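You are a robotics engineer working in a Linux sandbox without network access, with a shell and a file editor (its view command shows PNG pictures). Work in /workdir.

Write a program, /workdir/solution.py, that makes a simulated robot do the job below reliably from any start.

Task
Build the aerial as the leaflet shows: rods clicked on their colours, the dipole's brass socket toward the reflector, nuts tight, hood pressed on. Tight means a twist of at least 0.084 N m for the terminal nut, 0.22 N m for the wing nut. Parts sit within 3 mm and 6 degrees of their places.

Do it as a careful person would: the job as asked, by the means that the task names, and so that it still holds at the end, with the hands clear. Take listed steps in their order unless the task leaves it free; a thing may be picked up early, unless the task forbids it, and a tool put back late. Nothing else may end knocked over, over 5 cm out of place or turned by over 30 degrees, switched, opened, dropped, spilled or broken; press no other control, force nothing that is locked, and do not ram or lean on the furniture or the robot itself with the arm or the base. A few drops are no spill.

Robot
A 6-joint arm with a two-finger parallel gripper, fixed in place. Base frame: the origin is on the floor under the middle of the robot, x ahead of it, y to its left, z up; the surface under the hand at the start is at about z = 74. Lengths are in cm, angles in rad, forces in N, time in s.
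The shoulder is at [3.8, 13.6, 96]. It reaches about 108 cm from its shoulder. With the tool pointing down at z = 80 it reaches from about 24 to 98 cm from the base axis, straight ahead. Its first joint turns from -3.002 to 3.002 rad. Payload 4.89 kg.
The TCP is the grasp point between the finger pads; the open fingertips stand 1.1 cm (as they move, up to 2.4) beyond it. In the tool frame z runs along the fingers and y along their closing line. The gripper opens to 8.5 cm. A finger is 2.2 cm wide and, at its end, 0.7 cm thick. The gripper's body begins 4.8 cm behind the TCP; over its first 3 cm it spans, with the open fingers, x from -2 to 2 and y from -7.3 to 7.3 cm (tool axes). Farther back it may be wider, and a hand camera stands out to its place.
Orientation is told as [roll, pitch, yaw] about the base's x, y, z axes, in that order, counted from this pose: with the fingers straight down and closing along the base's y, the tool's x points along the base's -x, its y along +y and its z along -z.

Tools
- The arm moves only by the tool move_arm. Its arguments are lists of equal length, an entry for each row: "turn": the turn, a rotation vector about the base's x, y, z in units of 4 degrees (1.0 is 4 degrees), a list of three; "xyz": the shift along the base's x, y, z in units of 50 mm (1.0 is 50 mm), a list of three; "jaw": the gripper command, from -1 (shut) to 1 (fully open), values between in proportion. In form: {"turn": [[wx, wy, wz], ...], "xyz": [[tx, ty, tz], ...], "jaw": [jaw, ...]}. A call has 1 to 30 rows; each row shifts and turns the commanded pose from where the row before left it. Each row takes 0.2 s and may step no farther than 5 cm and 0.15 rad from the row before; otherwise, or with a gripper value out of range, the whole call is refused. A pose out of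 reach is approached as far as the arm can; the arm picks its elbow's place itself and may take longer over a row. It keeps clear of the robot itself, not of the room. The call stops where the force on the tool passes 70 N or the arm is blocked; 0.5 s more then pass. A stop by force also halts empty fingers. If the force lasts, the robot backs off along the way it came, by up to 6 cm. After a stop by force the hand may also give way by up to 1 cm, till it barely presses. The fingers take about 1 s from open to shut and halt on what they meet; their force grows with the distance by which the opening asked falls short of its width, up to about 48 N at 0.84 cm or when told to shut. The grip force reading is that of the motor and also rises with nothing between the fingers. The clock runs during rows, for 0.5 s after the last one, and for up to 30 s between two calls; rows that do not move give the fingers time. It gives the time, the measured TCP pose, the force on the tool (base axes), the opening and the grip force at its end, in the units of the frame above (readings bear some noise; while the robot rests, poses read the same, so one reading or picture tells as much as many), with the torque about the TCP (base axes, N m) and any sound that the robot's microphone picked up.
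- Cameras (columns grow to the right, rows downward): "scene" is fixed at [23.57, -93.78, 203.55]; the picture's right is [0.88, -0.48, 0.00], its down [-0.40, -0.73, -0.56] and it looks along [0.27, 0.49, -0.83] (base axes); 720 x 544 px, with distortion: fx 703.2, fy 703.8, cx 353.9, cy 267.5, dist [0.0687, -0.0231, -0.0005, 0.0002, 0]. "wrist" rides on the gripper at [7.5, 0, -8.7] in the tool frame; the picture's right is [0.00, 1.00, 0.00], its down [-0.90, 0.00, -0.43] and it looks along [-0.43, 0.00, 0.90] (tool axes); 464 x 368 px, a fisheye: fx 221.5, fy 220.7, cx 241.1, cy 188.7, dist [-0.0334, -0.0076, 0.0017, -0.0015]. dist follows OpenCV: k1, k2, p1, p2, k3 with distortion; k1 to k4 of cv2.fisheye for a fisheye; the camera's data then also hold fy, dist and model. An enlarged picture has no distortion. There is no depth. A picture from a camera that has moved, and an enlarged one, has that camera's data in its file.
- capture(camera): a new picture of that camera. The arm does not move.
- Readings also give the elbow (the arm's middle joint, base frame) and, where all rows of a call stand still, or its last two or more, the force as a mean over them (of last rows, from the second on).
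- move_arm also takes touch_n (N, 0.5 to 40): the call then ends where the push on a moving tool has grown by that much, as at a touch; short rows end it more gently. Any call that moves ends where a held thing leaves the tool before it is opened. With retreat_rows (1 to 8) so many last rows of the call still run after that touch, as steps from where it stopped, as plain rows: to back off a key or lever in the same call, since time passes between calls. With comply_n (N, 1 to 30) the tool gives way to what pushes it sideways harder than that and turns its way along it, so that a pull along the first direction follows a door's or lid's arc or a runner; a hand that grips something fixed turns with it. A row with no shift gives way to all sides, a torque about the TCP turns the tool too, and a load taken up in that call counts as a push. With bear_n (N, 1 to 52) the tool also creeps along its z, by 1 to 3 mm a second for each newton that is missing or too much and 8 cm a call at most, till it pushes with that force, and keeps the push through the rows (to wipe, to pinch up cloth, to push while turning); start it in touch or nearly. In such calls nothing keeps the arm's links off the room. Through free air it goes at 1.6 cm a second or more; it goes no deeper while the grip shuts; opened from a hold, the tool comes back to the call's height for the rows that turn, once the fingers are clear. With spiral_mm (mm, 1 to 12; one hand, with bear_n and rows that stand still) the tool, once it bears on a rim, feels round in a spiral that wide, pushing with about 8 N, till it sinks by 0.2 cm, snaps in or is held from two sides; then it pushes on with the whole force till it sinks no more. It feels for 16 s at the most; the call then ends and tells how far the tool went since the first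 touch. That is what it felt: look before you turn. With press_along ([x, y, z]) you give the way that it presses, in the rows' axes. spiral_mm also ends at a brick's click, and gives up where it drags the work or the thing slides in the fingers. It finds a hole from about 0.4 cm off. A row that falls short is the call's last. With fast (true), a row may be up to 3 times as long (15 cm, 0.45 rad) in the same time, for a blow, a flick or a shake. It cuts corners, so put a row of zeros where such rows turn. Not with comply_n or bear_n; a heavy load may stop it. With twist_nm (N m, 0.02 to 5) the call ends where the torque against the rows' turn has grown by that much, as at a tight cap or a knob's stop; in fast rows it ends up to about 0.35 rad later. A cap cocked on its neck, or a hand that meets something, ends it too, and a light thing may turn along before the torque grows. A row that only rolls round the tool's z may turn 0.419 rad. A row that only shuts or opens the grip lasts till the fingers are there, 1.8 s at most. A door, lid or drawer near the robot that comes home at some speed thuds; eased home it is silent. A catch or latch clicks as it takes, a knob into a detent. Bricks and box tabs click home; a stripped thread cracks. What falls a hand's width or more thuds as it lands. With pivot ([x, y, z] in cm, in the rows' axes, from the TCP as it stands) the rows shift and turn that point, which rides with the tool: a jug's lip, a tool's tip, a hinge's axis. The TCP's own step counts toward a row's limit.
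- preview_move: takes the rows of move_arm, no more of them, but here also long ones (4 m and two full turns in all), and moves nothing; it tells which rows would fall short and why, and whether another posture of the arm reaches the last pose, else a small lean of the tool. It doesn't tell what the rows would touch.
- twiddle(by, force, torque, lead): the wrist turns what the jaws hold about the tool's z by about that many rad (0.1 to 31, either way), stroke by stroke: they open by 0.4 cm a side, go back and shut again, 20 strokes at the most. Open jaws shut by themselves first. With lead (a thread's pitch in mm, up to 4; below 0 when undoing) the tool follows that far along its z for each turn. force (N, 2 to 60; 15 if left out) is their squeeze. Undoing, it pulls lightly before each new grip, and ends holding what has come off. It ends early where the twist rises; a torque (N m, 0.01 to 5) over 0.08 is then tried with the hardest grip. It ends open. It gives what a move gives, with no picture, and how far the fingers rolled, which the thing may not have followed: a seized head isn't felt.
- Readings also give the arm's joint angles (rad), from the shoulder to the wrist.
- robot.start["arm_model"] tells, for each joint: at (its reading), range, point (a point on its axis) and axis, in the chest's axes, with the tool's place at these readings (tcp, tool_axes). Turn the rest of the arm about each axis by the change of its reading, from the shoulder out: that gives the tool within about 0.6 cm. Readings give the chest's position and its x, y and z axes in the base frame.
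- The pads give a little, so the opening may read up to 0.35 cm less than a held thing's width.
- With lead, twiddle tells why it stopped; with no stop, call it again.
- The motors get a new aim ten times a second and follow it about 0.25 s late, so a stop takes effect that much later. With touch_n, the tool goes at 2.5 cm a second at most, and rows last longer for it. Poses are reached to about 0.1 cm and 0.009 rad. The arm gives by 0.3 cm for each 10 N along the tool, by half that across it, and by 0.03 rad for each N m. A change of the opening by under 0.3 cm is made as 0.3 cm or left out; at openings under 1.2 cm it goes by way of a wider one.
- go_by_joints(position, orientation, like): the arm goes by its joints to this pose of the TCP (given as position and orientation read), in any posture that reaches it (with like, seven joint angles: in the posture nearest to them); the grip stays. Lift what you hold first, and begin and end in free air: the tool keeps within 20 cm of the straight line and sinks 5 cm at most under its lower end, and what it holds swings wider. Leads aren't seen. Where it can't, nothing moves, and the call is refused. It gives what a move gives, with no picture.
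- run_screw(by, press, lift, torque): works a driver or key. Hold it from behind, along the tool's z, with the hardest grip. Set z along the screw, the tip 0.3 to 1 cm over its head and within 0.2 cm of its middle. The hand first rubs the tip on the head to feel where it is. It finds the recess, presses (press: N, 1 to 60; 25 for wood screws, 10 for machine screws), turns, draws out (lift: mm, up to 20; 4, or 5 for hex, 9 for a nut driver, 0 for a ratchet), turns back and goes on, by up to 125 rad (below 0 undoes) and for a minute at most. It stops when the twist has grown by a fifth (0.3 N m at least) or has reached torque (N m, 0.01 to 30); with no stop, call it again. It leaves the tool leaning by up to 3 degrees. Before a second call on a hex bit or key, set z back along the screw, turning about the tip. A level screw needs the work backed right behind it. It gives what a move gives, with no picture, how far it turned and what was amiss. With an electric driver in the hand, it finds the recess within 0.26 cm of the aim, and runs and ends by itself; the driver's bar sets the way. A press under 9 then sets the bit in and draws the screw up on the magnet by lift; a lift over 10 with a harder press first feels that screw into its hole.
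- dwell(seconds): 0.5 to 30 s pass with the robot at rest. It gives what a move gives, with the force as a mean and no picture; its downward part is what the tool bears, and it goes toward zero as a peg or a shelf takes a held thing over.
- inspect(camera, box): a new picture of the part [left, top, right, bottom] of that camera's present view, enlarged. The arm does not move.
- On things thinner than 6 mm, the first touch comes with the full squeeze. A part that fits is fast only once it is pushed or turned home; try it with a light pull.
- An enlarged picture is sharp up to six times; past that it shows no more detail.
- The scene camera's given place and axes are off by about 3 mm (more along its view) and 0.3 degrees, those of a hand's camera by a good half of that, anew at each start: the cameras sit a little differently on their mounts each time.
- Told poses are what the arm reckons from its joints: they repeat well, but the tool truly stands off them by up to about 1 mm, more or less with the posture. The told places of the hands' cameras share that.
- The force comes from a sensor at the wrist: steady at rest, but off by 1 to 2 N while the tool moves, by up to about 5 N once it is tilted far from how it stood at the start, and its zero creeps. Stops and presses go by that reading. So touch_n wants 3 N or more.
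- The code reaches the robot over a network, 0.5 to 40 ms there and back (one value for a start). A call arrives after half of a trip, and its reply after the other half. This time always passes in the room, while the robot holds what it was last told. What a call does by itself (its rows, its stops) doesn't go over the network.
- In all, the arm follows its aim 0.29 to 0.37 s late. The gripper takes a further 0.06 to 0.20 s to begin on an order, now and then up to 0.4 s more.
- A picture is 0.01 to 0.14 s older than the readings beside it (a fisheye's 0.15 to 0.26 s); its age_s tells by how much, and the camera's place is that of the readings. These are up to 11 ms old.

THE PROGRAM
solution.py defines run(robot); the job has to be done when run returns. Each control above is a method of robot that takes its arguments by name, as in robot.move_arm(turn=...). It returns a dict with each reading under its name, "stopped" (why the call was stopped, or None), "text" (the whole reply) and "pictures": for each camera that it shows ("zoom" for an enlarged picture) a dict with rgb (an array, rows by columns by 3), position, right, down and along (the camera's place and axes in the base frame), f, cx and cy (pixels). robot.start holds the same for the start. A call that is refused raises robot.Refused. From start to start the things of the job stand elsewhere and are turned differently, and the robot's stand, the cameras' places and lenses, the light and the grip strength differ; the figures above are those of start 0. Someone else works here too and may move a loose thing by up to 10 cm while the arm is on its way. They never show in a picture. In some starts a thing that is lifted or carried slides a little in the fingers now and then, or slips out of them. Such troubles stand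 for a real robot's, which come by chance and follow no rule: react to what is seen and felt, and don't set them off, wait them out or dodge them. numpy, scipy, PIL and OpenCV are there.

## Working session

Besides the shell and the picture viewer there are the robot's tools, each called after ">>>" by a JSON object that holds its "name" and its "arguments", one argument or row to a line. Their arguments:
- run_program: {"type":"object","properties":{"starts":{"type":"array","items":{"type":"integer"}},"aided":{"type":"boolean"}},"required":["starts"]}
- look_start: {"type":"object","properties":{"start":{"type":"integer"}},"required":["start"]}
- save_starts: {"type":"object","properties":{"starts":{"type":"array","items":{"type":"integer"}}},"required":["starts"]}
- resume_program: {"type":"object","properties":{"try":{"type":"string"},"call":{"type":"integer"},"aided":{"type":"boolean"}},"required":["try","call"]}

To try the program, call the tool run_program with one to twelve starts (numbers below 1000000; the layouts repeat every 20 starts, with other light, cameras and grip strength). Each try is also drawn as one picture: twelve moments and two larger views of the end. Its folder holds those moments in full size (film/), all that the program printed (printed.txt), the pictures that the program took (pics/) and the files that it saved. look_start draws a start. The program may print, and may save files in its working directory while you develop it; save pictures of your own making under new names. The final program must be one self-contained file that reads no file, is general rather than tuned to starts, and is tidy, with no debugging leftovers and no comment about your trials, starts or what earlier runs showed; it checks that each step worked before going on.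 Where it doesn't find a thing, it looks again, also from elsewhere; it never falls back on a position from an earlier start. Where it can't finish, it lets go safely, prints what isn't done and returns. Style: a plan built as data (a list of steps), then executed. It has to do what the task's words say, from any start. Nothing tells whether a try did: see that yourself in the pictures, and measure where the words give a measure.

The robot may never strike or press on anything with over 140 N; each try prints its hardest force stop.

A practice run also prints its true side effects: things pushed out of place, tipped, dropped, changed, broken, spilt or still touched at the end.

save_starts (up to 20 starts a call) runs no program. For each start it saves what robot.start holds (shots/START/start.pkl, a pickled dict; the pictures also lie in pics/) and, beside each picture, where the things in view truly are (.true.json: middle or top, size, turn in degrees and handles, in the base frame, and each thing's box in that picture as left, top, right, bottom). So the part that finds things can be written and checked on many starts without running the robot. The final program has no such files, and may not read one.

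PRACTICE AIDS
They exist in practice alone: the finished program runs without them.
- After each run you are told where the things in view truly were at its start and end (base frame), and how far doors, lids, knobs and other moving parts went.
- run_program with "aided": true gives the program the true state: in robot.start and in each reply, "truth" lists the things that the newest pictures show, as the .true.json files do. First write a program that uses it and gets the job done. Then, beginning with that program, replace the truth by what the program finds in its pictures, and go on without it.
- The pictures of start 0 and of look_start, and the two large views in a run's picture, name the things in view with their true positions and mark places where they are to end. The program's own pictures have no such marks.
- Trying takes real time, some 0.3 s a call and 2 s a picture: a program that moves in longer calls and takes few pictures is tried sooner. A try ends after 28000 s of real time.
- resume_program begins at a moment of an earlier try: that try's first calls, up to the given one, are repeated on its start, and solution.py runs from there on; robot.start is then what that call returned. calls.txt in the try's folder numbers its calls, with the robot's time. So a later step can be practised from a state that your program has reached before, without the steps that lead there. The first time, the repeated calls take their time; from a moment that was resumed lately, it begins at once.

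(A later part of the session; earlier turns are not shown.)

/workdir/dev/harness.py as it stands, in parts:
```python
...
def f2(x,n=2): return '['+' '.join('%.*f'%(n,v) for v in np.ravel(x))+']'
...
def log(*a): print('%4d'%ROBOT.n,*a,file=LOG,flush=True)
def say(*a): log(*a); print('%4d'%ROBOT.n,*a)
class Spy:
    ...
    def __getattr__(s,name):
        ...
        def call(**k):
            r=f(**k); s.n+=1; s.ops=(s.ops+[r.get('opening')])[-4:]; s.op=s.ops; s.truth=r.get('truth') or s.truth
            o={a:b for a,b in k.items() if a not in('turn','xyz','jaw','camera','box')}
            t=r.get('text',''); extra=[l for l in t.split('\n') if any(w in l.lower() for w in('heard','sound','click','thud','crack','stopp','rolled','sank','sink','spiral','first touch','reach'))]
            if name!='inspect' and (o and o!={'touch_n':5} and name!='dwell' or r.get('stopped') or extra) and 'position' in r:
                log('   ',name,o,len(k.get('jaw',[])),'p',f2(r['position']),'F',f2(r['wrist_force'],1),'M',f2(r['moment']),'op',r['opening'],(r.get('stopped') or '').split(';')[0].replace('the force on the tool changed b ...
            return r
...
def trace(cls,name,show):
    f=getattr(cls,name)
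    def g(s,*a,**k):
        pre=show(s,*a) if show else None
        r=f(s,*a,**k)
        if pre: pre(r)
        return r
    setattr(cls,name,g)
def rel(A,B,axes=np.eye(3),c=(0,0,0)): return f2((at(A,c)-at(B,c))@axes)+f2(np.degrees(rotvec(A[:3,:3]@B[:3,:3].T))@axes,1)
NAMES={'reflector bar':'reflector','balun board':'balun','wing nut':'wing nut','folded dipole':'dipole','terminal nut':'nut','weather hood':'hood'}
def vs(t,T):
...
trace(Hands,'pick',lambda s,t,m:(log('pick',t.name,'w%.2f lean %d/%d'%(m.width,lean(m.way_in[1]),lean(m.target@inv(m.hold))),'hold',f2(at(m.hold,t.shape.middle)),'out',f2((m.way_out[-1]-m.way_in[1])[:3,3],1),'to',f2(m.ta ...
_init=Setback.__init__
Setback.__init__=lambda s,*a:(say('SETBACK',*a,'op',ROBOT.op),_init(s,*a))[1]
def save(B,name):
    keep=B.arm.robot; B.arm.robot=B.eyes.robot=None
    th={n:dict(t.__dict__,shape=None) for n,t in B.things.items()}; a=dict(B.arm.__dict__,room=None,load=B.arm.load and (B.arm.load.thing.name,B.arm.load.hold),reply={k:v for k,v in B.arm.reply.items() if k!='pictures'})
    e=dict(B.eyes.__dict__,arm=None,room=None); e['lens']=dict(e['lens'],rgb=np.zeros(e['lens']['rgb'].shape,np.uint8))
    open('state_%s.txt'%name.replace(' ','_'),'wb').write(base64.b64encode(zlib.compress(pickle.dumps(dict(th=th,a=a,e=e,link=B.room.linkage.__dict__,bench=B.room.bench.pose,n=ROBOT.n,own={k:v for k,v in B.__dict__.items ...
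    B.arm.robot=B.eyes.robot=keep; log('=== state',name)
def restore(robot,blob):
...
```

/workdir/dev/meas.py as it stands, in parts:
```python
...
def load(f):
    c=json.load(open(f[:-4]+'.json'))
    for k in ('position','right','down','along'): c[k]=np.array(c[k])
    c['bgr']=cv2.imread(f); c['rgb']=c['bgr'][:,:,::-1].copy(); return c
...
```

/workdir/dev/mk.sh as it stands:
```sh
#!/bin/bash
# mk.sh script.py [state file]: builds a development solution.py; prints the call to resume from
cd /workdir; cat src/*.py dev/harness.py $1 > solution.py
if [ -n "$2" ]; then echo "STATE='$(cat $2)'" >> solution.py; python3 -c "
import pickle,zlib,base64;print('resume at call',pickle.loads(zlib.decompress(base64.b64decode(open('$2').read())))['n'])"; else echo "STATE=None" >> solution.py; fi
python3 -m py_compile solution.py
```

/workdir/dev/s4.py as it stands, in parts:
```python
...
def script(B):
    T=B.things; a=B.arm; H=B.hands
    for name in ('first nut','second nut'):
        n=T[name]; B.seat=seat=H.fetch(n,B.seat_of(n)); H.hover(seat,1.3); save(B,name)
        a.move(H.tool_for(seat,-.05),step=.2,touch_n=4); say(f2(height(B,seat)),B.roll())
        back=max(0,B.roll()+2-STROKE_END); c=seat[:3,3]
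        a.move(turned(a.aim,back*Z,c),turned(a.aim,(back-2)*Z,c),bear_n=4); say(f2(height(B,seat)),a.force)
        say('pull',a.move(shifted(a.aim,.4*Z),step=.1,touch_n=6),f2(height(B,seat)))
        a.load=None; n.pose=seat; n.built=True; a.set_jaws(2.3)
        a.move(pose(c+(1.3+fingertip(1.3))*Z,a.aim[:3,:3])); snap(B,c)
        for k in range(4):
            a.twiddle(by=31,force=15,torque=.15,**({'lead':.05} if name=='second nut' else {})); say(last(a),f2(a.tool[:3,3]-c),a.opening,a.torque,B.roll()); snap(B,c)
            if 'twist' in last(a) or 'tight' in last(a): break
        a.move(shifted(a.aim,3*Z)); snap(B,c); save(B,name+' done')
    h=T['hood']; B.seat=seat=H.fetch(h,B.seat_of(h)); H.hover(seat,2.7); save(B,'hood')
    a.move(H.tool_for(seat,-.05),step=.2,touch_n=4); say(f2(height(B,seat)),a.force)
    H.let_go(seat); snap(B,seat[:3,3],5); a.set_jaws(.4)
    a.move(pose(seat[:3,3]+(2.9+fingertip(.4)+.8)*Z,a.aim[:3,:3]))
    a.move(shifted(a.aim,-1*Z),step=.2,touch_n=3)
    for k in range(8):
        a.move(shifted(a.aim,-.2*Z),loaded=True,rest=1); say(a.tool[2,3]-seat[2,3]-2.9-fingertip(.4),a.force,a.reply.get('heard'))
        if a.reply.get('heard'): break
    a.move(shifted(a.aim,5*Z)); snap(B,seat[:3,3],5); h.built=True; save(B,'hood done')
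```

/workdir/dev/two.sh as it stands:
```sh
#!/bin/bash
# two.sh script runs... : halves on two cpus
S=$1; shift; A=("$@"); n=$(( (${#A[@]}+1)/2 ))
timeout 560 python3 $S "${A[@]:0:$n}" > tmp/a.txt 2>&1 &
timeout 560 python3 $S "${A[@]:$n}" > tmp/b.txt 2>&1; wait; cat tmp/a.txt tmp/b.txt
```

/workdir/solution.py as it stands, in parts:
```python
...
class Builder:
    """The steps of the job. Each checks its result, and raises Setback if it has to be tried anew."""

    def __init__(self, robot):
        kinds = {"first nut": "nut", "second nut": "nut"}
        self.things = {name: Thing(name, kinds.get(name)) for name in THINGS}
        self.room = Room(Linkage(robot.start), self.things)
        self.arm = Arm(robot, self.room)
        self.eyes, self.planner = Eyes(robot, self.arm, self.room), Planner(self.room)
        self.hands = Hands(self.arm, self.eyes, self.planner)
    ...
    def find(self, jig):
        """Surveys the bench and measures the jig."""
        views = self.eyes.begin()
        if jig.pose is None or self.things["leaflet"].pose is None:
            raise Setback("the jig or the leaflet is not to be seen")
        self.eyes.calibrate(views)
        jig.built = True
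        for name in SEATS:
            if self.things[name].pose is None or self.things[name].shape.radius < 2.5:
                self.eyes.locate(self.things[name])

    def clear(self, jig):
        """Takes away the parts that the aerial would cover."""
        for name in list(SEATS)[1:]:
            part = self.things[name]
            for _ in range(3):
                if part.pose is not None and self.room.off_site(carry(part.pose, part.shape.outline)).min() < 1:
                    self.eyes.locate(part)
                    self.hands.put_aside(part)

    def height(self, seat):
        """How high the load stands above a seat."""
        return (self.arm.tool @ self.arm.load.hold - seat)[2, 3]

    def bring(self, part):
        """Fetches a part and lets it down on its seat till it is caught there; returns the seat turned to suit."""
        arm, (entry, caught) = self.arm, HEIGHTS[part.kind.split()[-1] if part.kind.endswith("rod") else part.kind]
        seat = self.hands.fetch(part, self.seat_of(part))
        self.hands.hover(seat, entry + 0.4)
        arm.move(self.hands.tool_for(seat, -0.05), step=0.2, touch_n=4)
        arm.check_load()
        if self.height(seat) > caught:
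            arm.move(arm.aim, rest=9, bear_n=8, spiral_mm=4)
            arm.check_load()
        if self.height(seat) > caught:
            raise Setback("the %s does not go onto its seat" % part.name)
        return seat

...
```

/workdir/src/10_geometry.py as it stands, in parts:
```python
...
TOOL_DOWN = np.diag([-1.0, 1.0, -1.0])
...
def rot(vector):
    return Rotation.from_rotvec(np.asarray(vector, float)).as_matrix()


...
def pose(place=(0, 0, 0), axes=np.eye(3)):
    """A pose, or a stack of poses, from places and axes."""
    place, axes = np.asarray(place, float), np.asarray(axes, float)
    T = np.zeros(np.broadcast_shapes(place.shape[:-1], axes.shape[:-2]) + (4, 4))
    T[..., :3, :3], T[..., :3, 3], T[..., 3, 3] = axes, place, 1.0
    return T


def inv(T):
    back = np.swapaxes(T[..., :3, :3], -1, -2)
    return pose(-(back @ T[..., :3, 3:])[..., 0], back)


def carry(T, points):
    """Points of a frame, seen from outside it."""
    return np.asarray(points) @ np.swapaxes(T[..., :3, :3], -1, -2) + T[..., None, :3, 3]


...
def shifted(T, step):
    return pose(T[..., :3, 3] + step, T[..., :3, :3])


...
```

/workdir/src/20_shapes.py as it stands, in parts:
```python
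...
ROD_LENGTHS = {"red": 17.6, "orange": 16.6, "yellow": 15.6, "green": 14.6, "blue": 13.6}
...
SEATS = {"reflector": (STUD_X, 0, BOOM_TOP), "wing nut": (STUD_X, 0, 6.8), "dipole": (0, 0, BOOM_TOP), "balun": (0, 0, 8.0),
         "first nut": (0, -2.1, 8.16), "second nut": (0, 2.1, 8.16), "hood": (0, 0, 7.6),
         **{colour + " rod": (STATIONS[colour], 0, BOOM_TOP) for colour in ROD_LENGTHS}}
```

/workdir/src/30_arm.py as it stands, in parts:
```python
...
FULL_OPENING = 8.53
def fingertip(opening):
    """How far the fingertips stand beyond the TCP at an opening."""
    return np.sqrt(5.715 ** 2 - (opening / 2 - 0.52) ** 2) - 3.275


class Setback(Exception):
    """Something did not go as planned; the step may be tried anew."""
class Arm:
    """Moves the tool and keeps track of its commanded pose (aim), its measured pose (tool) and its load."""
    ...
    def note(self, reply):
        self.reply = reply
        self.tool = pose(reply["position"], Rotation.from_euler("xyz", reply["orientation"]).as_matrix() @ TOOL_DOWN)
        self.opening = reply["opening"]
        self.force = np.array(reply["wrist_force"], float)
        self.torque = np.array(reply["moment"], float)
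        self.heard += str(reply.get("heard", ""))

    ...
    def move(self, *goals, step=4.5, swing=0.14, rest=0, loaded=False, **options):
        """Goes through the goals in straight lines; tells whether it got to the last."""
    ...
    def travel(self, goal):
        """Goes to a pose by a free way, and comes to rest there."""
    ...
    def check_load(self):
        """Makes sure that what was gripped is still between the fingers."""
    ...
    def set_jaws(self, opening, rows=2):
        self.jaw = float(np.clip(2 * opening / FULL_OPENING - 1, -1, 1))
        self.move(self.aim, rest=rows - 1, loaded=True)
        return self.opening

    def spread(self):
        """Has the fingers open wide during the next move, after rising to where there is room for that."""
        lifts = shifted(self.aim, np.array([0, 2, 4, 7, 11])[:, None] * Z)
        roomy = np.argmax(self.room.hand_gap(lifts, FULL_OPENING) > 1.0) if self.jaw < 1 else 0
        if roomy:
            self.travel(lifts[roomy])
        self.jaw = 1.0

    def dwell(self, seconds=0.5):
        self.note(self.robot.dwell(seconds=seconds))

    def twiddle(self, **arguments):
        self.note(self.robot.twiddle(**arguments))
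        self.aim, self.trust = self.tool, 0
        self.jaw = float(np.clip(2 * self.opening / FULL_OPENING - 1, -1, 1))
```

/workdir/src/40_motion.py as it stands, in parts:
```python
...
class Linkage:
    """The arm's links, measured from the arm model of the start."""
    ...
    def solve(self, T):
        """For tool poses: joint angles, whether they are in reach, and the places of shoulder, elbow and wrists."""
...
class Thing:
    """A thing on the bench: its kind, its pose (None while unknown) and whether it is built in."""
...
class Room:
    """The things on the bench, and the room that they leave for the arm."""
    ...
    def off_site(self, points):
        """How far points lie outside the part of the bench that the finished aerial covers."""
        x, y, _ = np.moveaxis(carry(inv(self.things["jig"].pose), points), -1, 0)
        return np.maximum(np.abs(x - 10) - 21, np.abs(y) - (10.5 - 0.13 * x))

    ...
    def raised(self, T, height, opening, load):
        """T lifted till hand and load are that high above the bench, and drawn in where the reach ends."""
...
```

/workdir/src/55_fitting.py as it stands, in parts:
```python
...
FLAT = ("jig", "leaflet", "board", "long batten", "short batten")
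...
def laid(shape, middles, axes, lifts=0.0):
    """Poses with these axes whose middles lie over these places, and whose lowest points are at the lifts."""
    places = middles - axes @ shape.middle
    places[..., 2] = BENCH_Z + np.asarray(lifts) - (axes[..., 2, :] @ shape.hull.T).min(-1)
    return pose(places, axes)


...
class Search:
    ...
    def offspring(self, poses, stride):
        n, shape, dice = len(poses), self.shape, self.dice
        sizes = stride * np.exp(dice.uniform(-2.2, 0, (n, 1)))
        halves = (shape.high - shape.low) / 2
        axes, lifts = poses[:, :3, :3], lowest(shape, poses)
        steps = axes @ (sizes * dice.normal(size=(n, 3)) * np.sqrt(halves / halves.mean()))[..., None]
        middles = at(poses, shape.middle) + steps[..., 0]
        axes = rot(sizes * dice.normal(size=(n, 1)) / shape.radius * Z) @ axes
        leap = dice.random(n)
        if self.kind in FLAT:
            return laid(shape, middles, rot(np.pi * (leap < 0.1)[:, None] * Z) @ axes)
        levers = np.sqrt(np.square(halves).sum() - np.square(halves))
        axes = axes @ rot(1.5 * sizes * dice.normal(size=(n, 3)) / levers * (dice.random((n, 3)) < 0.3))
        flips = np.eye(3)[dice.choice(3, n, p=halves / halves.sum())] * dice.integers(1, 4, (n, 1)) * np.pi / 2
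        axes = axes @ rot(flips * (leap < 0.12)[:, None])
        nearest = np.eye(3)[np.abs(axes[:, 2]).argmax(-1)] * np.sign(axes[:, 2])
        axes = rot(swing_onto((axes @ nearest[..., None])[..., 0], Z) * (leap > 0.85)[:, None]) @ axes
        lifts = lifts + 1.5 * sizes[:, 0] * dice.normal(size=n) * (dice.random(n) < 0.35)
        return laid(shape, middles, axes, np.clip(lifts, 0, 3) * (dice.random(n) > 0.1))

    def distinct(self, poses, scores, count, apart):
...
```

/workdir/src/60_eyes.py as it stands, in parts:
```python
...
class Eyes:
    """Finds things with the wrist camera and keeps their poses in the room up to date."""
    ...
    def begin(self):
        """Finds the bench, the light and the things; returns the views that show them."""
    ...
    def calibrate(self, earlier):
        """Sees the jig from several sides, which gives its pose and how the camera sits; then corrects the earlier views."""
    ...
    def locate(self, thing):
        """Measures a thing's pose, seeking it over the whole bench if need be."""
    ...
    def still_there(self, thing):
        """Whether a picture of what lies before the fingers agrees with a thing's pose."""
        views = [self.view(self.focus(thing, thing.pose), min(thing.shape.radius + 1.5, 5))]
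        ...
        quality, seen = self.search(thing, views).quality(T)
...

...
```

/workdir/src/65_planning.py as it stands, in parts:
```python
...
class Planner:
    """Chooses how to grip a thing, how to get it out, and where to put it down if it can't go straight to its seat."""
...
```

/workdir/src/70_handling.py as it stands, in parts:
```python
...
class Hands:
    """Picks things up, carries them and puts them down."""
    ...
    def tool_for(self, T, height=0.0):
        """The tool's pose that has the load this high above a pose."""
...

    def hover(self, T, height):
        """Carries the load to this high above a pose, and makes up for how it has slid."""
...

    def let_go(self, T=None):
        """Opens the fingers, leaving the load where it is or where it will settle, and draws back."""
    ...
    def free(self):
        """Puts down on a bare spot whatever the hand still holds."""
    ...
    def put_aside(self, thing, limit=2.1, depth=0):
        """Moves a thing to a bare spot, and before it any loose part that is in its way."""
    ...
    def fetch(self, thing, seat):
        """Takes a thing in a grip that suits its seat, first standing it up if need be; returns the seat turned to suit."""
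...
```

```bash
cd /workdir
python3 - <<'E'
p='src/30_arm.py'; s=open(p).read()
a=s.index('    def dwell(self'); 
s=s[:a]+'''    def dwell(self, seconds=0.5):
        self.note(self.robot.dwell(seconds=seconds))

    def roll(self):
        """The reading of the arm's last joint."""
        return self.room.linkage.solve(self.aim)[0][5]

    def roll_by(self, angle, swing=0.41, **options):
        """Turns the tool about its own z, which drives a nut in if the angle is above zero."""
        return self.move(*(self.aim @ pose(axes=rot(share * angle * Z)) for share in (0.5, 1)), swing=swing, **options)


'''
open(p,'w').write(s)
E
cat > src/80_building.py <<'E'
# ---------------------------------------------------------------- building

THINGS = [*FLAT, "dipole", *(colour + " rod" for colour in ROD_LENGTHS), "reflector", "hood", "balun",
          "first nut", "second nut", "wing nut"]

# How high above its seat each part first meets the aerial, and below what height it is caught there.
HEIGHTS = {"reflector": (1.8, 0.4), "wing nut": (1.0, 0.85), "dipole": (1.2, 0.6), "balun": (1.05, 0.4), "nut": (0.9, 0.82),
           "hood": (2.3, 0.42), **{colour + " rod": (1.2, 0.6) for colour in ROD_LENGTHS}}

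# How the fingers drive a nut: the height of their tips above its seat, their opening while they drive and while they go
# back, their turn from the carrying grip, and the twist to reach (N m). They work the wing nut as a fork round its hub.
Drive = namedtuple("Drive", "tips shut loose quarter twist")
DRIVES = {"wing nut": Drive(0.37, 1.7, 4.7, np.pi / 2, 0.33), "nut": Drive(1.32, 0.4, 2.3, 0.0, 0.11)}
STROKE, STROKE_END, ROLL_END = np.pi + 0.5, 1.9, 2.8
HARDEST_PRESS = 56


class Builder:
    """The steps of the job. Each checks its result, and raises Setback if it has to be tried anew."""

    def __init__(self, robot):
        kinds = {"first nut": "nut", "second nut": "nut"}
        self.things = {name: Thing(name, kinds.get(name)) for name in THINGS}
        self.room = Room(Linkage(robot.start), self.things)
        self.arm = Arm(robot, self.room)
        self.eyes, self.planner = Eyes(robot, self.arm, self.room), Planner(self.room)
        self.hands = Hands(self.arm, self.eyes, self.planner)

    def seat_of(self, part):
        return self.things["jig"].pose @ pose(SEATS[part.name])

    def find(self, jig):
        """Surveys the bench and measures the jig."""
        views = self.eyes.begin()
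        if jig.pose is None or self.things["leaflet"].pose is None:
            raise Setback("the jig or the leaflet is not to be seen")
        self.eyes.calibrate(views)
        jig.built = True
        for name in SEATS:
            if self.things[name].pose is None or self.things[name].shape.radius < 2.5:
                self.eyes.locate(self.things[name])

    def clear(self, jig):
        """Takes away the parts that the aerial would cover."""
        for name in list(SEATS)[1:]:
            part = self.things[name]
            for _ in range(3):
                if part.pose is not None and self.room.off_site(carry(part.pose, part.shape.outline)).min() < 1:
                    self.eyes.locate(part)
                    self.hands.put_aside(part)

    def height(self, seat):
        """How high the load stands above a seat."""
        return (self.arm.tool @ self.arm.load.hold - seat)[2, 3]

    def bring(self, part):
        """Fetches a part and lets it down on its seat till it is caught there; returns the seat turned to suit."""
        arm, (entry, caught) = self.arm, HEIGHTS[part.kind]
        seat = self.hands.fetch(part, self.seat_of(part))
        self.hands.hover(seat, entry + 0.4)
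        arm.move(self.hands.tool_for(seat, -0.05), step=0.2, touch_n=4, loaded=True)
        arm.check_load()
        if self.height(seat) > caught:
            arm.move(arm.aim, rest=9, bear_n=8, spiral_mm=4)
            arm.check_load()
        if self.height(seat) > caught:
            raise Setback("the %s does not go onto its seat" % part.name)
        return seat

    def lay_on(self, part):
        """Leaves a part lying in its seat."""
        self.hands.let_go(self.bring(part))
        if not self.eyes.still_there(part):
            raise Setback("the %s does not stay in its seat" % part.name)
        part.built = True

    def click_on(self, part):
        """Lays a part in its seat and presses on its middle with the shut fingers, harder and harder till it snaps."""
        arm = self.arm
        if not part.built:
            arm.heard = ""
            self.lay_on(part)
        above = pose(part.pose[:3, 3] + (part.shape.high[2] + fingertip(0) + 1.0) * Z, arm.aim[:3, :3])
        arm.set_jaws(0)
        arm.travel(above)
        arm.move(shifted(above, -2.4 * Z), step=0.2, touch_n=3, loaded=True)
        for _ in range(14):
            if "snap" not in arm.heard and arm.force[2] < HARDEST_PRESS:
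                arm.move(shifted(arm.aim, -0.2 * Z), rest=1, loaded=True)
        arm.move(shifted(above, 1.5 * Z), step=1.5)
        if "snap" not in arm.heard:
            part.built = False
            raise Setback("the %s does not click" % part.name)

    def start_thread(self, nut):
        """Sets a nut on its stud and turns it under a light push till the thread holds against a light pull."""
        arm = self.arm
        seat = self.bring(nut)
        for _ in range(3):
            arm.roll_by(min(STROKE_END - 2.2 - arm.roll(), 0), 0.2, loaded=True)
            arm.roll_by(2.2, 0.15, bear_n=4)
            bearing = arm.tool
            arm.move(shifted(bearing, 0.5 * Z), step=0.17, rest=1, loaded=True)
            arm.check_load()
            held = arm.tool[2, 3] - bearing[2, 3] < 0.18
            arm.move(shifted(bearing, 0.1 * Z), step=0.2, loaded=True)
            if held:
                nut.pose, nut.built, arm.load = pose(seat[:3, 3], (bearing @ arm.load.hold)[:3, :3]), True, None
                return
        raise Setback("the thread does not take the %s" % nut.name)

    def tighten(self, nut):
        """Drives a nut down stroke by stroke, and in small steps from when it begins to bind, till it is tight."""
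        arm, drive = self.arm, DRIVES[nut.kind]
        centre = np.r_[arm.tool[:2, 3], nut.pose[2, 3] + drive.tips + fingertip(drive.shut)]
        back, twists = drive.quarter, []
        for _ in range(22):
            arm.set_jaws(drive.loose)
            arm.move(pose(centre, arm.aim[:3, :3]))
            arm.roll_by(-back, rest=2)
            zero, back = arm.torque[2], STROKE
            arm.set_jaws(drive.shut)
            binds = max(twists, default=0) > 0.6 * drive.twist
            if not binds and arm.roll_by(STROKE_END - arm.roll(), twist_nm=0.7 * drive.twist, loaded=True):
                if arm.torque[2] - zero < 0.5 * drive.twist:
                    continue
            while arm.roll() < ROLL_END and np.sum(np.array(twists) > drive.twist) < 3:
                arm.move(pose(centre, arm.aim[:3, :3] @ rot(0.1 * Z)), rest=1, loaded=True)
                twists.append(arm.torque[2] - zero)
            if np.sum(np.array(twists) > drive.twist) >= 3:
                break
        arm.roll_by(-0.1, loaded=True)
        arm.set_jaws(drive.loose)
        arm.move(shifted(arm.aim, 3.5 * Z), step=1.2)
        if np.sum(np.array(twists) > drive.twist) < 3:
            raise Setback("the %s does not come tight" % nut.name)

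    def withdraw(self, jig):
        self.arm.spread()
        self.arm.travel(self.room.raised(self.arm.aim, 22, FULL_OPENING, None))
E
cat > src/90_plan.py <<'E'
# ---------------------------------------------------------------- the plan

PLAN_OF_WORK = [
    (Builder.find, "jig"),
    (Builder.clear, "jig"),
    (Builder.lay_on, "reflector"),
    (Builder.start_thread, "wing nut"),
    (Builder.tighten, "wing nut"),
    (Builder.click_on, "dipole"),
    (Builder.lay_on, "balun"),
    (Builder.start_thread, "first nut"),
    (Builder.tighten, "first nut"),
    (Builder.start_thread, "second nut"),
    (Builder.tighten, "second nut"),
    (Builder.click_on, "hood"),
    *((Builder.click_on, colour + " rod") for colour in ROD_LENGTHS),
    (Builder.withdraw, "jig"),
]
ATTEMPTS = 8


def attempt(robot, builder, action, name):
    """Carries out a step, trying anew after a setback; tells whether it was done."""
    for _ in range(ATTEMPTS):
        try:
            builder.hands.free()
            action(builder, builder.things[name])
            return True
        except (Setback, robot.Refused) as trouble:
            print("%s, %s: %s" % (action.__name__, name, trouble))
    return False


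def run(robot):
    builder = Builder(robot)
    for index, (action, name) in enumerate(PLAN_OF_WORK):
        if not attempt(robot, builder, action, name):
            print("Not done:", "; ".join("%s, %s" % (a.__name__, n) for a, n in PLAN_OF_WORK[index:-1]))
            attempt(robot, builder, *PLAN_OF_WORK[-1])
            return
    print("The aerial is built.")
E
cat dev/harness.py | sed -n '/^def run/,$p'
```

```text
def run(robot):
    global ROBOT
    ROBOT=Spy(robot); B=restore(ROBOT,STATE) if STATE else Builder(ROBOT)
    script(B)
def retry(B,f,*a):
    for k in range(4):
        try: B.hands.free(); return f(*a)
        except Setback: pass
    raise RuntimeError('gave up')
def height(B,seat): return (B.arm.tool@B.arm.load.hold-seat)[:3,3]
def snap(B,p,r=3): B.eyes.view(p,r)
```

```bash
cd /workdir; python3 - <<'E'
p='src/80_building.py'; s=open(p).read()
s=s.replace('''# How the fingers drive a nut: the height of their tips above its seat, their opening while they drive and while they go
# back, their turn from the carrying grip, and the twist to reach (N m). They work the wing nut as a fork round its hub.
Drive = namedtuple("Drive", "tips shut loose quarter twist")
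DRIVES = {"wing nut": Drive(0.37, 1.7, 4.7, np.pi / 2, 0.33), "nut": Drive(1.32, 0.4, 2.3, 0.0, 0.11)}
STROKE, STROKE_END, ROLL_END = np.pi + 0.5, 1.9, 2.8
''','''# How the fingers drive a nut: the height of their tips above its seat, their opening while they drive and while they go
# back, the play before the nut follows, and the twist to reach (N m). They work the wing nut as a fork round its hub.
Drive = namedtuple("Drive", "tips shut loose play twist")
DRIVES = {"wing nut": Drive(0.37, 1.7, 4.7, 0.49, 0.33), "nut": Drive(1.32, 0.4, 2.3, 1.2, 0.11)}
STROKE_END, ROLL_END = 1.9, 2.75
''')
a=s.index('    def tighten'); b=s.index('    def withdraw')
s=s[:a]+'''    def stroke(self, nut, centre, twists):
        """Takes a nut afresh and turns it, in small steps once it binds; adds the twist of each such step to the list."""
        arm, drive = self.arm, DRIVES[nut.kind]
        arm.set_jaws(drive.loose)
        arm.move(pose(centre, arm.aim[:3, :3]))
        square = arm.roll() - np.arctan2(*(inv(nut.pose) @ arm.aim)[:2, 1])
        arm.roll_by((square + ROLL_END) % np.pi - ROLL_END - arm.roll(), rest=2)
        zero = arm.torque[2]
        arm.set_jaws(drive.shut)
        binds = (max(twists) > 0.6 * drive.twist
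                 or not arm.roll_by(STROKE_END - arm.roll(), twist_nm=0.7 * drive.twist, loaded=True)
                 or arm.torque[2] - zero > 0.6 * drive.twist)
        while binds and arm.roll() < ROLL_END and sorted(twists)[-3] < drive.twist:
            arm.move(pose(centre, arm.aim[:3, :3] @ rot(0.1 * Z)), rest=1, loaded=True)
            twists.append(arm.torque[2] - zero)
        nut.pose = pose(nut.pose[:3, 3], rot(drive.play * Z) @ arm.aim[:3, :3] @ TOOL_DOWN)

    def tighten(self, nut):
        """Drives a nut down till three readings show it tight."""
        arm, drive = self.arm, DRIVES[nut.kind]
        centre, twists = np.r_[arm.tool[:2, 3], nut.pose[2, 3] + drive.tips + fingertip(drive.shut)], [0.0] * 3
        for _ in range(20):
            if sorted(twists)[-3] < drive.twist:
                self.stroke(nut, centre, twists)
        arm.set_jaws(drive.loose)
        arm.move(shifted(arm.aim, 3.5 * Z), step=1.2)
        if sorted(twists)[-3] < drive.twist:
            raise Setback("the %s does not come tight" % nut.name)

'''+s[b:]
open(p,'w').write(s)
p='src/55_fitting.py'; s=open(p).read()
s=s.replace('''        lifts = lifts + 1.5 * sizes[:, 0] * dice.normal(size=n) * (dice.random(n) < 0.35)
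        return laid(shape, middles, axes, np.clip(lifts, 0, 3) * (dice.random(n) > 0.1))
''','''        tops = np.where(lifts > 3.5, 11, 3)
        lifts = lifts + 1.5 * sizes[:, 0] * dice.normal(size=n) * (dice.random(n) < 0.35)
        return laid(shape, middles, axes, np.clip(lifts, 0, tops) * (dice.random(n) > 0.1))
''')
open(p,'w').write(s)
p='dev/harness.py'; s=open(p).read()
s=s.replace("_init=Setback.__init__","""trace(Builder,'stroke',lambda s,n,c,tw:(lambda k:lambda r:log('  stroke',n.name,f2(s.arm.tool[:3,3]-c),f2(s.arm.force,1),f2(tw[k:])))(len(tw)))
trace(Builder,'bring',lambda s,p:lambda r:log('  brought',p.name,f2(height(s,r))))
trace(Eyes,'still_there',lambda s,p:lambda r:r or log('  still_there',p.name,r))
_init=Setback.__init__""")
s=s.replace("(o and o!={'touch_n':5} and name!='dwell'","(o and o!={'touch_n':5} and 'twist_nm' not in o and name!='dwell'")
open(p,'w').write(s)
E
cat > dev/full.py <<'E'
def script(B):
    t0=time.process_time()
    for i,(action,name) in enumerate(PLAN_OF_WORK):
        if i<getattr(B,'step',0): continue
        ok=attempt(ROBOT,B,action,name); B.step=i+1; save(B,'%02d'%i); log('=== done',ok,action.__name__,name,'t',B.arm.reply.get('t'),'cpu %d'%(time.process_time()-t0))
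        if not ok: say('FAILED',action.__name__,name); return
    say('BUILT')
E
sed -i "s/; log('=== state',name)//" dev/harness.py
dev/mk.sh dev/full.py; (dev/two.sh dev/t14.py runs/023_start4{1,2,3,4,6,7,8,9} runs/023_start50 > tmp/dry.txt 2>&1 &)
```

```text
(no output)
```

>>> {"name": "run_program", "arguments": {
  "starts": [0,41,44,47],
  "aided": true
}}

```text
start 0: the program ran to its end; ended at 1419 s after 947 calls; force stops 0; side effects: none; picture: runs/035_start0/film.png
truly, at the start (base frame, cm): reflector bar middle [51.2, -50.9, 75.0], turned -173.0 degrees; balun board middle [73.3, -10.9, 74.6], turned -63.0 degrees; wing nut middle [55.7, -36.3, 74.7], turned 161.0 degrees; folded dipole middle [53.4, -20.0, 76.1], turned -129.0 degrees; terminal nut middle [80.7, -59.1, 74.6], turned -151.0 degrees; terminal nut middle [70.7, -29.0, 74.6], turned -158.0 degrees; weather hood middle [66.8, -51.0, 76.1], turned 162.0 degrees; director rod middle [73.0, 49.0, 75.0], turned 93.0 degrees; director rod middle [77.2, 43.6, 75.0], turned 49.0 degrees; director rod middle [73.6, 6.1, 75.0], turned 92.0 degrees; director rod middle [62.3, 30.6, 75.0], turned 163.0 degrees; director rod middle [53.7, 5.4, 75.0], turned 56.0 degrees; long batten middle [71.2, 31.7, 75.2], turned -82.0 degrees
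truly, at the end (base frame, cm): reflector bar middle [66.3, 12.9, 79.8], turned -90.0 degrees; wing nut middle [66.3, 12.8, 81.7], turned -130.0 degrees; folded dipole middle [66.3, 5.5, 81.0], turned -90.0 degrees; weather hood middle [66.3, 5.0, 83.1], turned -90.0 degrees; director rod middle [66.3, -1.5, 80.3], turned 90.0 degrees; director rod middle [66.3, -7.0, 80.3], turned 90.0 degrees; director rod middle [66.3, -12.5, 80.3], turned -90.0 degrees; director rod middle [66.3, -18.0, 80.3], turned 90.0 degrees; director rod middle [66.3, -23.5, 80.3], turned 90.0 degrees; short batten middle [62.8, -35.0, 75.2], turned -90.0 degrees; narrow board middle [64.2, -47.2, 74.4], turned -93.0 degrees; leaflet middle [96.2, -9.2, 87.3], turned -80.0 degrees
 678 SETBACK the red rod does not go onto its seat op [2.02, 2.02, 2.02, 2.02]
click_on, red rod: the red rod does not go onto its seat
 873 SETBACK the green rod does not go onto its seat op [2.02, 2.02, 2.02, 2.02]
click_on, green rod: the green rod does not go onto its seat
 947 BUILT

start 41: the program ran to its end; ended at 1355 s after 1068 calls; force stops 0; side effects: none; picture: runs/035_start41/film.png
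truly, at the start (base frame, cm): reflector bar middle [56.2, 22.6, 75.0], turned 34.0 degrees; balun board middle [41.8, 13.5, 74.6], turned 137.0 degrees; wing nut middle [82.6, -4.4, 74.7], turned -1.0 degrees; folded dipole middle [83.2, 12.7, 76.1], turned -136.0 degrees; terminal nut middle [38.7, 8.8, 74.6], turned -73.0 degrees; terminal nut middle [58.8, -1.4, 74.6], turned 3.0 degrees; weather hood middle [66.3, -17.2, 75.9], turned -45.0 degrees; director rod middle [32.4, 52.3, 75.0], turned 99.0 degrees; director rod middle [7.3, 65.4, 75.0], turned 107.0 degrees; director rod middle [36.4, 18.6, 75.0], turned 152.0 degrees; director rod middle [4.6, 53.9, 75.0], turned -142.0 degrees; director rod middle [24.7, 32.4, 75.0], turned -71.0 degrees; leaflet middle [66.8, 51.1, 87.3], turned -41.0 degrees; long batten middle [13.9, 53.1, 75.2], turned -37.0 degrees
truly, at the end (base frame, cm): reflector bar middle [61.3, 34.4, 74.9], turned -133.0 degrees; balun board middle [41.8, 13.5, 74.6], turned 137.0 degrees; wing nut middle [82.6, -4.4, 74.7], turned -1.0 degrees; folded dipole middle [83.2, 12.7, 76.1], turned -136.0 degrees; terminal nut middle [38.7, 8.8, 74.6], turned -73.0 degrees; terminal nut middle [58.8, -1.4, 74.6], turned 3.0 degrees; weather hood middle [66.3, -17.2, 75.9], turned -45.0 degrees; director rod middle [29.3, 66.0, 75.5], turned -165.0 degrees; director rod middle [7.3, 65.4, 75.0], turned 107.0 degrees; director rod middle [50.8, -1.5, 75.5], turned -135.0 degrees; director rod middle [20.8, 66.0, 75.5], turned -165.0 degrees; leaflet middle [66.8, 51.1, 87.3], turned -41.0 degrees; short batten middle [62.1, 5.5, 75.2], turned -45.0 degrees; narrow board middle [73.4, -3.5, 74.4], turned -46.0 degrees
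 162 SETBACK the reflector slipped out of the fingers op [None, 1.92, 0.81, 0.96]
lay_on, reflector: the reflector slipped out of the fingers
 288 SETBACK the reflector is not to be found op [8.51, None, 8.51, None]
lay_on, reflector: the reflector is not to be found
 543 SETBACK the reflector won't stand up op [0.81, 0.81, 1.89, 1.89]
lay_on, reflector: the reflector won't stand up
 673 SETBACK the reflector won't stand up op [0.81, 0.81, 1.89, 1.89]
lay_on, reflector: the reflector won't stand up
 803 SETBACK the reflector won't stand up op [0.81, 0.81, 1.89, 1.89]
lay_on, reflector: the reflector won't stand up
 932 SETBACK the reflector won't stand up op [0.81, 0.81, 1.92, 1.92]
lay_on, reflector: the reflector won't stand up
1052 SETBACK the reflector has moved op [None, 1.81, 1.81, None]
lay_on, reflector: the reflector has moved
1068 SETBACK the fingers did not close on the reflector as they should op [1.85, 0.0, 1.81, 1.81]
lay_on, reflector: the fingers did not close on the reflector as they should
1068 FAILED lay_on reflector

start 44: the program ran to its end; ended at 775 s after 554 calls; force stops 0; side effects: none; picture: runs/035_start44/film.png
truly, at the start (base frame, cm): reflector bar middle [39.8, -60.2, 75.0], turned 167.0 degrees; balun board middle [65.0, -30.9, 74.6], turned -80.0 degrees; wing nut middle [40.5, -24.6, 74.7], turned 86.0 degrees; folded dipole middle [56.1, -60.1, 76.1], turned 78.0 degrees; terminal nut middle [63.7, -14.6, 74.6], turned -151.0 degrees; terminal nut middle [73.4, -39.0, 74.6], turned 24.0 degrees; weather hood middle [63.0, -22.1, 75.8], turned 123.0 degrees; director rod middle [43.4, 18.4, 75.0], turned -138.0 degrees; director rod middle [53.9, 42.4, 75.0], turned 125.0 degrees; director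 rod middle [43.9, -13.7, 75.0], turned 175.0 degrees; director rod middle [65.7, 14.5, 75.0], turned 171.0 degrees; director rod middle [37.2, 2.9, 75.0], turned -33.0 degrees
truly, at the end (base frame, cm): reflector bar middle [56.3, 7.9, 79.8], turned -91.0 degrees; balun board middle [56.3, 0.0, 82.7], turned -90.0 degrees; wing nut middle [56.3, 7.8, 81.7], turned 68.0 degrees; folded dipole middle [56.3, 0.5, 81.0], turned -90.0 degrees; terminal nut middle [39.1, -38.0, 74.6], turned 45.0 degrees; terminal nut middle [73.4, -39.0, 74.6], turned 24.0 degrees; weather hood middle [71.5, -14.1, 75.4], turned 15.0 degrees; director rod middle [38.8, 30.8, 75.0], turned -165.0 degrees; director rod middle [53.9, 42.4, 75.0], turned 125.0 degrees; director rod middle [43.9, -13.7, 75.0], turned 175.0 degrees; director rod middle [71.5, 30.8, 75.5], turned 135.0 degrees; director rod middle [37.2, 2.9, 75.0], turned -33.0 degrees; short batten middle [52.8, -40.0, 75.2], turned -90.0 degrees; narrow board middle [53.3, -51.8, 74.4], turned -90.0 degrees
 207 SETBACK the reflector does not go onto its seat op [1.96, 1.96, 1.78, 1.78]
lay_on, reflector: the reflector does not go onto its seat
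 456 SETBACK the fingers met something on their way to the first nut op [2.27, None, 2.27, 2.27]
start_thread, first nut: the fingers met something on their way to the first nut
 470 SETBACK the fingers met something on their way to the first nut op [2.34, None, 2.34, 2.34]
start_thread, first nut: the fingers met something on their way to the first nut
 484 SETBACK the fingers met something on their way to the first nut op [2.31, None, 2.31, 2.31]
start_thread, first nut: the fingers met something on their way to the first nut
 498 SETBACK the fingers met something on their way to the first nut op [2.27, None, 2.27, 2.27]
start_thread, first nut: the fingers met something on their way to the first nut
 512 SETBACK the fingers met something on their way to the first nut op [2.34, None, 2.34, 2.34]
start_thread, first nut: the fingers met something on their way to the first nut
 526 SETBACK the fingers met something on their way to the first nut op [2.31, None, 2.31, 2.31]
start_thread, first nut: the fingers met something on their way to the first nut
 540 SETBACK the fingers met something on their way to the first nut op [2.34, None, 2.34, 2.34]
start_thread, first nut: the fingers met something on their way to the first nut
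 554 SETBACK the fingers met something on their way to the first nut op [2.27, None, 2.27, 2.27]
start_thread, first nut: the fingers met something on their way to the first nut
 554 FAILED start_thread first nut

start 47: the program ran to its end; ended at 152 s after 119 calls; force stops 0; side effects: none; picture: runs/035_start47/film.png
truly, at the start (base frame, cm): reflector bar middle [60.5, 21.7, 75.6], turned -172.0 degrees; balun board middle [77.8, -11.6, 75.2], turned -142.0 degrees; wing nut middle [94.1, -4.6, 74.7], turned -43.0 degrees; folded dipole middle [94.9, 14.7, 76.1], turned -173.0 degrees; terminal nut middle [92.1, -8.0, 74.6], turned -138.0 degrees; terminal nut middle [62.1, -3.4, 74.6], turned 158.0 degrees; weather hood middle [69.3, -7.0, 75.4], turned -102.0 degrees; director rod middle [46.1, 28.4, 75.0], turned -73.0 degrees; director rod middle [16.8, 62.6, 75.0], turned 161.0 degrees; director rod middle [54.9, 44.8, 75.0], turned -12.0 degrees; director rod middle [43.1, 62.0, 75.0], turned 126.0 degrees; director rod middle [37.3, 36.2, 75.0], turned -25.0 degrees; short batten middle [76.2, 5.5, 75.2], turned -45.0 degrees
truly, at the end (base frame, cm): reflector bar middle [60.5, 21.7, 75.6], turned -172.0 degrees; balun board middle [77.8, -11.6, 75.2], turned -142.0 degrees; wing nut middle [94.1, -4.6, 74.7], turned -43.0 degrees; folded dipole middle [94.9, 14.7, 76.1], turned -173.0 degrees; terminal nut middle [92.1, -8.0, 74.6], turned -138.0 degrees; terminal nut middle [62.1, -3.4, 74.6], turned 158.0 degrees; weather hood middle [69.3, -7.0, 75.4], turned -102.0 degrees; director rod middle [24.6, 42.8, 75.5], turned -165.0 degrees; director rod middle [16.8, 62.6, 75.0], turned 161.0 degrees; director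 rod middle [54.2, 8.9, 75.5], turned -165.0 degrees; director rod middle [43.1, 62.0, 75.0], turned 126.0 degrees; director rod middle [37.3, 36.2, 75.0], turned -25.0 degrees; short batten middle [76.2, 5.5, 75.2], turned -45.0 degrees; narrow board middle [87.7, -1.6, 74.4], turned -44.0 degrees
 119 SETBACK there is no free way op [2.55, 2.55, 3.67, 3.67]
clear, jig: there is no free way
 119 SETBACK there is no free way op [2.55, 2.55, 3.67, 3.67]
clear, jig: there is no free way
 119 SETBACK there is no free way op [2.55, 2.55, 3.67, 3.67]
clear, jig: there is no free way
 119 SETBACK there is no free way op [2.55, 2.55, 3.67, 3.67]
clear, jig: there is no free way
 119 SETBACK there is no free way op [2.55, 2.55, 3.67, 3.67]
clear, jig: there is no free way
 119 SETBACK there is no free way op [2.55, 2.55, 3.67, 3.67]
clear, jig: there is no free way
 119 SETBACK there is no free way op [2.55, 2.55, 3.67, 3.67]
clear, jig: there is no free way
 119 SETBACK there is no free way op [2.55, 2.55, 3.67, 3.67]
clear, jig: there is no free way
 119 FAILED clear jig
```

```bash
cd /workdir; cat tmp/dry.txt
```

```text
41 14 clear red rod[87>0 c1.4 w2.5 l42/45 o3]; clear yellow rod[89>0 c1.8 w2.5 l59/29 o3]; clear blue rod[88>0 c2.3 w2.5 l68/19 o3]; reflec c2.7 w1.8 l1/0 o3; wing n[90>28 c1.1 w3.7 l10/51 o3]; dipole; balun; first [91>0 c1.9 w1.3 l51/40 o3]; second[89>0 c1.9 w1.3 l49/40 o3]; hood; red ro; orange[88>0 c1.5 w2.5 l43/45 o3]; yellow; green [90>0 c1.5 w2.5 l45/45 o3]; blue r
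42 11 clear dipole[0>0 c0.3 w4.2 l0/0 o3]; clear second nut[89>0 c1.7 w1.3 l39/50 o3]; clear red rod[87>0 c1.4 w2.5 l42/45 o3]; clear yellow rod[87>0 c2.1 w2.5 l47/40 o3]; clear green rod[88>0 c1.5 w2.5 l43/45 o3]; reflec; wing n[90>28 c1.1 w3.7 l20/41 o3]; dipole; balun; first [90>0 c1.8 w1.3 l45/45 o3]; second; hood; red ro; orange[88>0 c1.5 w2.5 l43/45 o3]; yellow; green ; blue r[87>0 c1.5 w2.5 l42/45 o3]
43 64 clear dipole[0>0 c0.4 w4.2 l0/0 o3]; clear red rod[88>0 c1.4 w2.5 l43/45 o3]; clear orange rod[86>0 c1.6 w2.5 l41/45 o3]; clear yellow rodBLOCKED by None ; clear blue rodBLOCKED by red rod [0>0 c0.3 w2.0 l0/0 o3] then BLOCKED by None ; reflec; wing n[89>28 c0.9 w3.7 l9/51 o3]; dipole; balun; first [90>89 c0.4 w1.3 l0/0 o3][89>0 c1.7 w1.3 l49/40 o3]; second[89>0 c1.8 w1.3 l44/45 o3]; hood; red ro; orange; yellowBLOCKED by None BLOCKED by None BLOCKED by None BLOCKED by None  FAILED; green [87>89 c0.4 w2.5 l2/0 o3][89>0 c1.4 w2.5 l45/45 o3]; blue r[87>89 c0.8 w3.0 l15/14 o3][89>0 c1.4 w2.5 l44/45 o3]
44 10 clear balun[0>0 c0.3 w1.3 l0/0 o3]; clear first nut[89>0 c2.1 w1.3 l24/65 o3]; clear hood[4>0 c0.3 w4.2 l2/4 o3]; clear red rod[87>89 c0.4 w2.5 l2/0 o3]; clear green rod[87>0 c1.4 w2.5 l42/45 o3]; reflec; wing n[90>28 c1.2 w3.7 l10/51 o3]; dipole; balun; first ; second[90>0 c1.8 w1.3 l40/50 o3]; hood; red ro[89>0 c1.4 w2.5 l45/45 o3]; orange[87>0 c2.0 w2.5 l32/54 o3]; yellow[88>89 c0.4 w2.5 l3/4 o3][89>0 c1.4 w2.5 l45/45 o3]; green ; blue r[87>89 c0.4 w2.5 l2/4 o3][89>0 c1.4 w2.5 l45/45 o3]
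46 26 clear dipole[0>0 c0.3 w4.2 l0/0 o3]; clear red rod[88>0 c1.4 w2.5 l43/45 o3]; clear yellow rod[89>0 c1.9 w2.5 l44/45 o4]; clear green rod[87>0 c1.5 w2.5 l42/45 o3]; reflec c1.3 w1.8 l9/0 o3; wing n[90>28 c1.1 w3.7 l10/51 o3]; dipole; balun; first [90>89 c0.7 w1.3 l0/0 o3][89>0 c1.7 w1.3 l49/40 o3]; second[89>0 c1.7 w1.3 l49/40 o3]; hood; red ro; orange[86>0 c1.4 w2.5 l41/45 o3]; yellow; green ; blue rBLOCKED by None BLOCKED by None BLOCKED by None BLOCKED by None  FAILED
47 15 clear red rod[89>0 c1.4 w2.5 l44/45 o2]; clear yellow rod[87>0 c1.4 w2.5 l42/45 o3]; clear blue rod[88>0 c1.4 w2.5 l43/45 o3]; reflec c1.6 w1.8 l1/0 o7; wing n[89>28 c1.2 w3.7 l19/41 o3]; dipole; balun; first [87>0 c1.7 w1.3 l47/40 o3]; second[89>0 c1.7 w1.3 l49/40 o3]; hood; red ro; orange[87>0 c2.0 w2.5 l32/54 o3]; yellow; green [86>0 c1.5 w2.5 l41/45 o3]; blue r
48 13 clear dipole[0>0 c0.3 w4.2 l0/0 o3]; clear red rod[88>89 c0.3 w2.5 l1/0 o3]; clear green rod[84>0 c1.5 w2.5 l39/45 o2]; reflec; wing n[91>108 c3.5 w3.7 l33/16 o3][108>28 c1.6 w3.7 l38/41 o3]; dipole; balun; first [89>0 c1.6 w1.3 l49/40 o3]; second[89>0 c1.8 w1.3 l44/45 o3]; hood; red ro[89>0 c1.4 w2.5 l45/45 o3]; orange[88>0 c1.7 w2.5 l43/45 o3]; yellow[87>0 c1.4 w2.5 l42/45 o3]; green ; blue r[88>0 c1.5 w2.5 l43/45 o3]
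49 62 clear red rod[88>89 c0.8 w3.0 l10/9 o3]; clear green rod[88>89 c0.8 w3.0 l1/0 o4]; reflecBLOCKED by None BLOCKED by None BLOCKED by None BLOCKED by None  FAILED; wing n[90>28 c0.9 w3.7 l10/51 o3]; dipole c1.4 w4.2 l46/0 o3; balun; first [90>0 c1.8 w1.3 l40/50 o3]; second[91>89 c0.5 w1.3 l1/0 o3][89>0 c1.7 w1.3 l49/40 o3]; hood; red ro[89>0 c1.8 w2.5 l40/49 o3]; orange[88>0 c1.4 w2.5 l43/45 o3]; yellow[89>0 c1.9 w2.5 l39/50 o3]; green [89>89 c0.3 w2.5 l0/0 o3][89>0 c1.4 w2.5 l45/45 o3]; blue r[87>0 c1.4 w2.5 l42/45 o3]
50 12 clear balun[0>0 c0.3 w1.3 l0/0 o3]; clear second nut[89>89 c0.4 w1.3 l0/0 o3]; clear hood[0>0 c0.2 w4.2 l0/0 o3]; clear red rod[88>89 c0.3 w2.5 l1/0 o3]; clear yellow rod[89>0 c1.7 w2.5 l39/50 o3]; reflec c1.3 w1.8 l2/0 o3; wing n[89>28 c0.9 w3.7 l9/51 o3]; dipole c1.3 w4.2 l18/0 o3; balun; first [89>0 c1.6 w1.3 l49/40 o3]; second[89>0 c1.8 w1.3 l49/40 o3]; hood; red ro[89>0 c1.4 w2.5 l44/45 o3]; orange[90>0 c1.4 w2.5 l45/45 o3]; yellow; green [87>0 c1.5 w2.5 l42/45 o3]; blue r[87>89 c0.3 w2.5 l2/0 o3][89>0 c1.4 w2.5 l45/45 o3]
```

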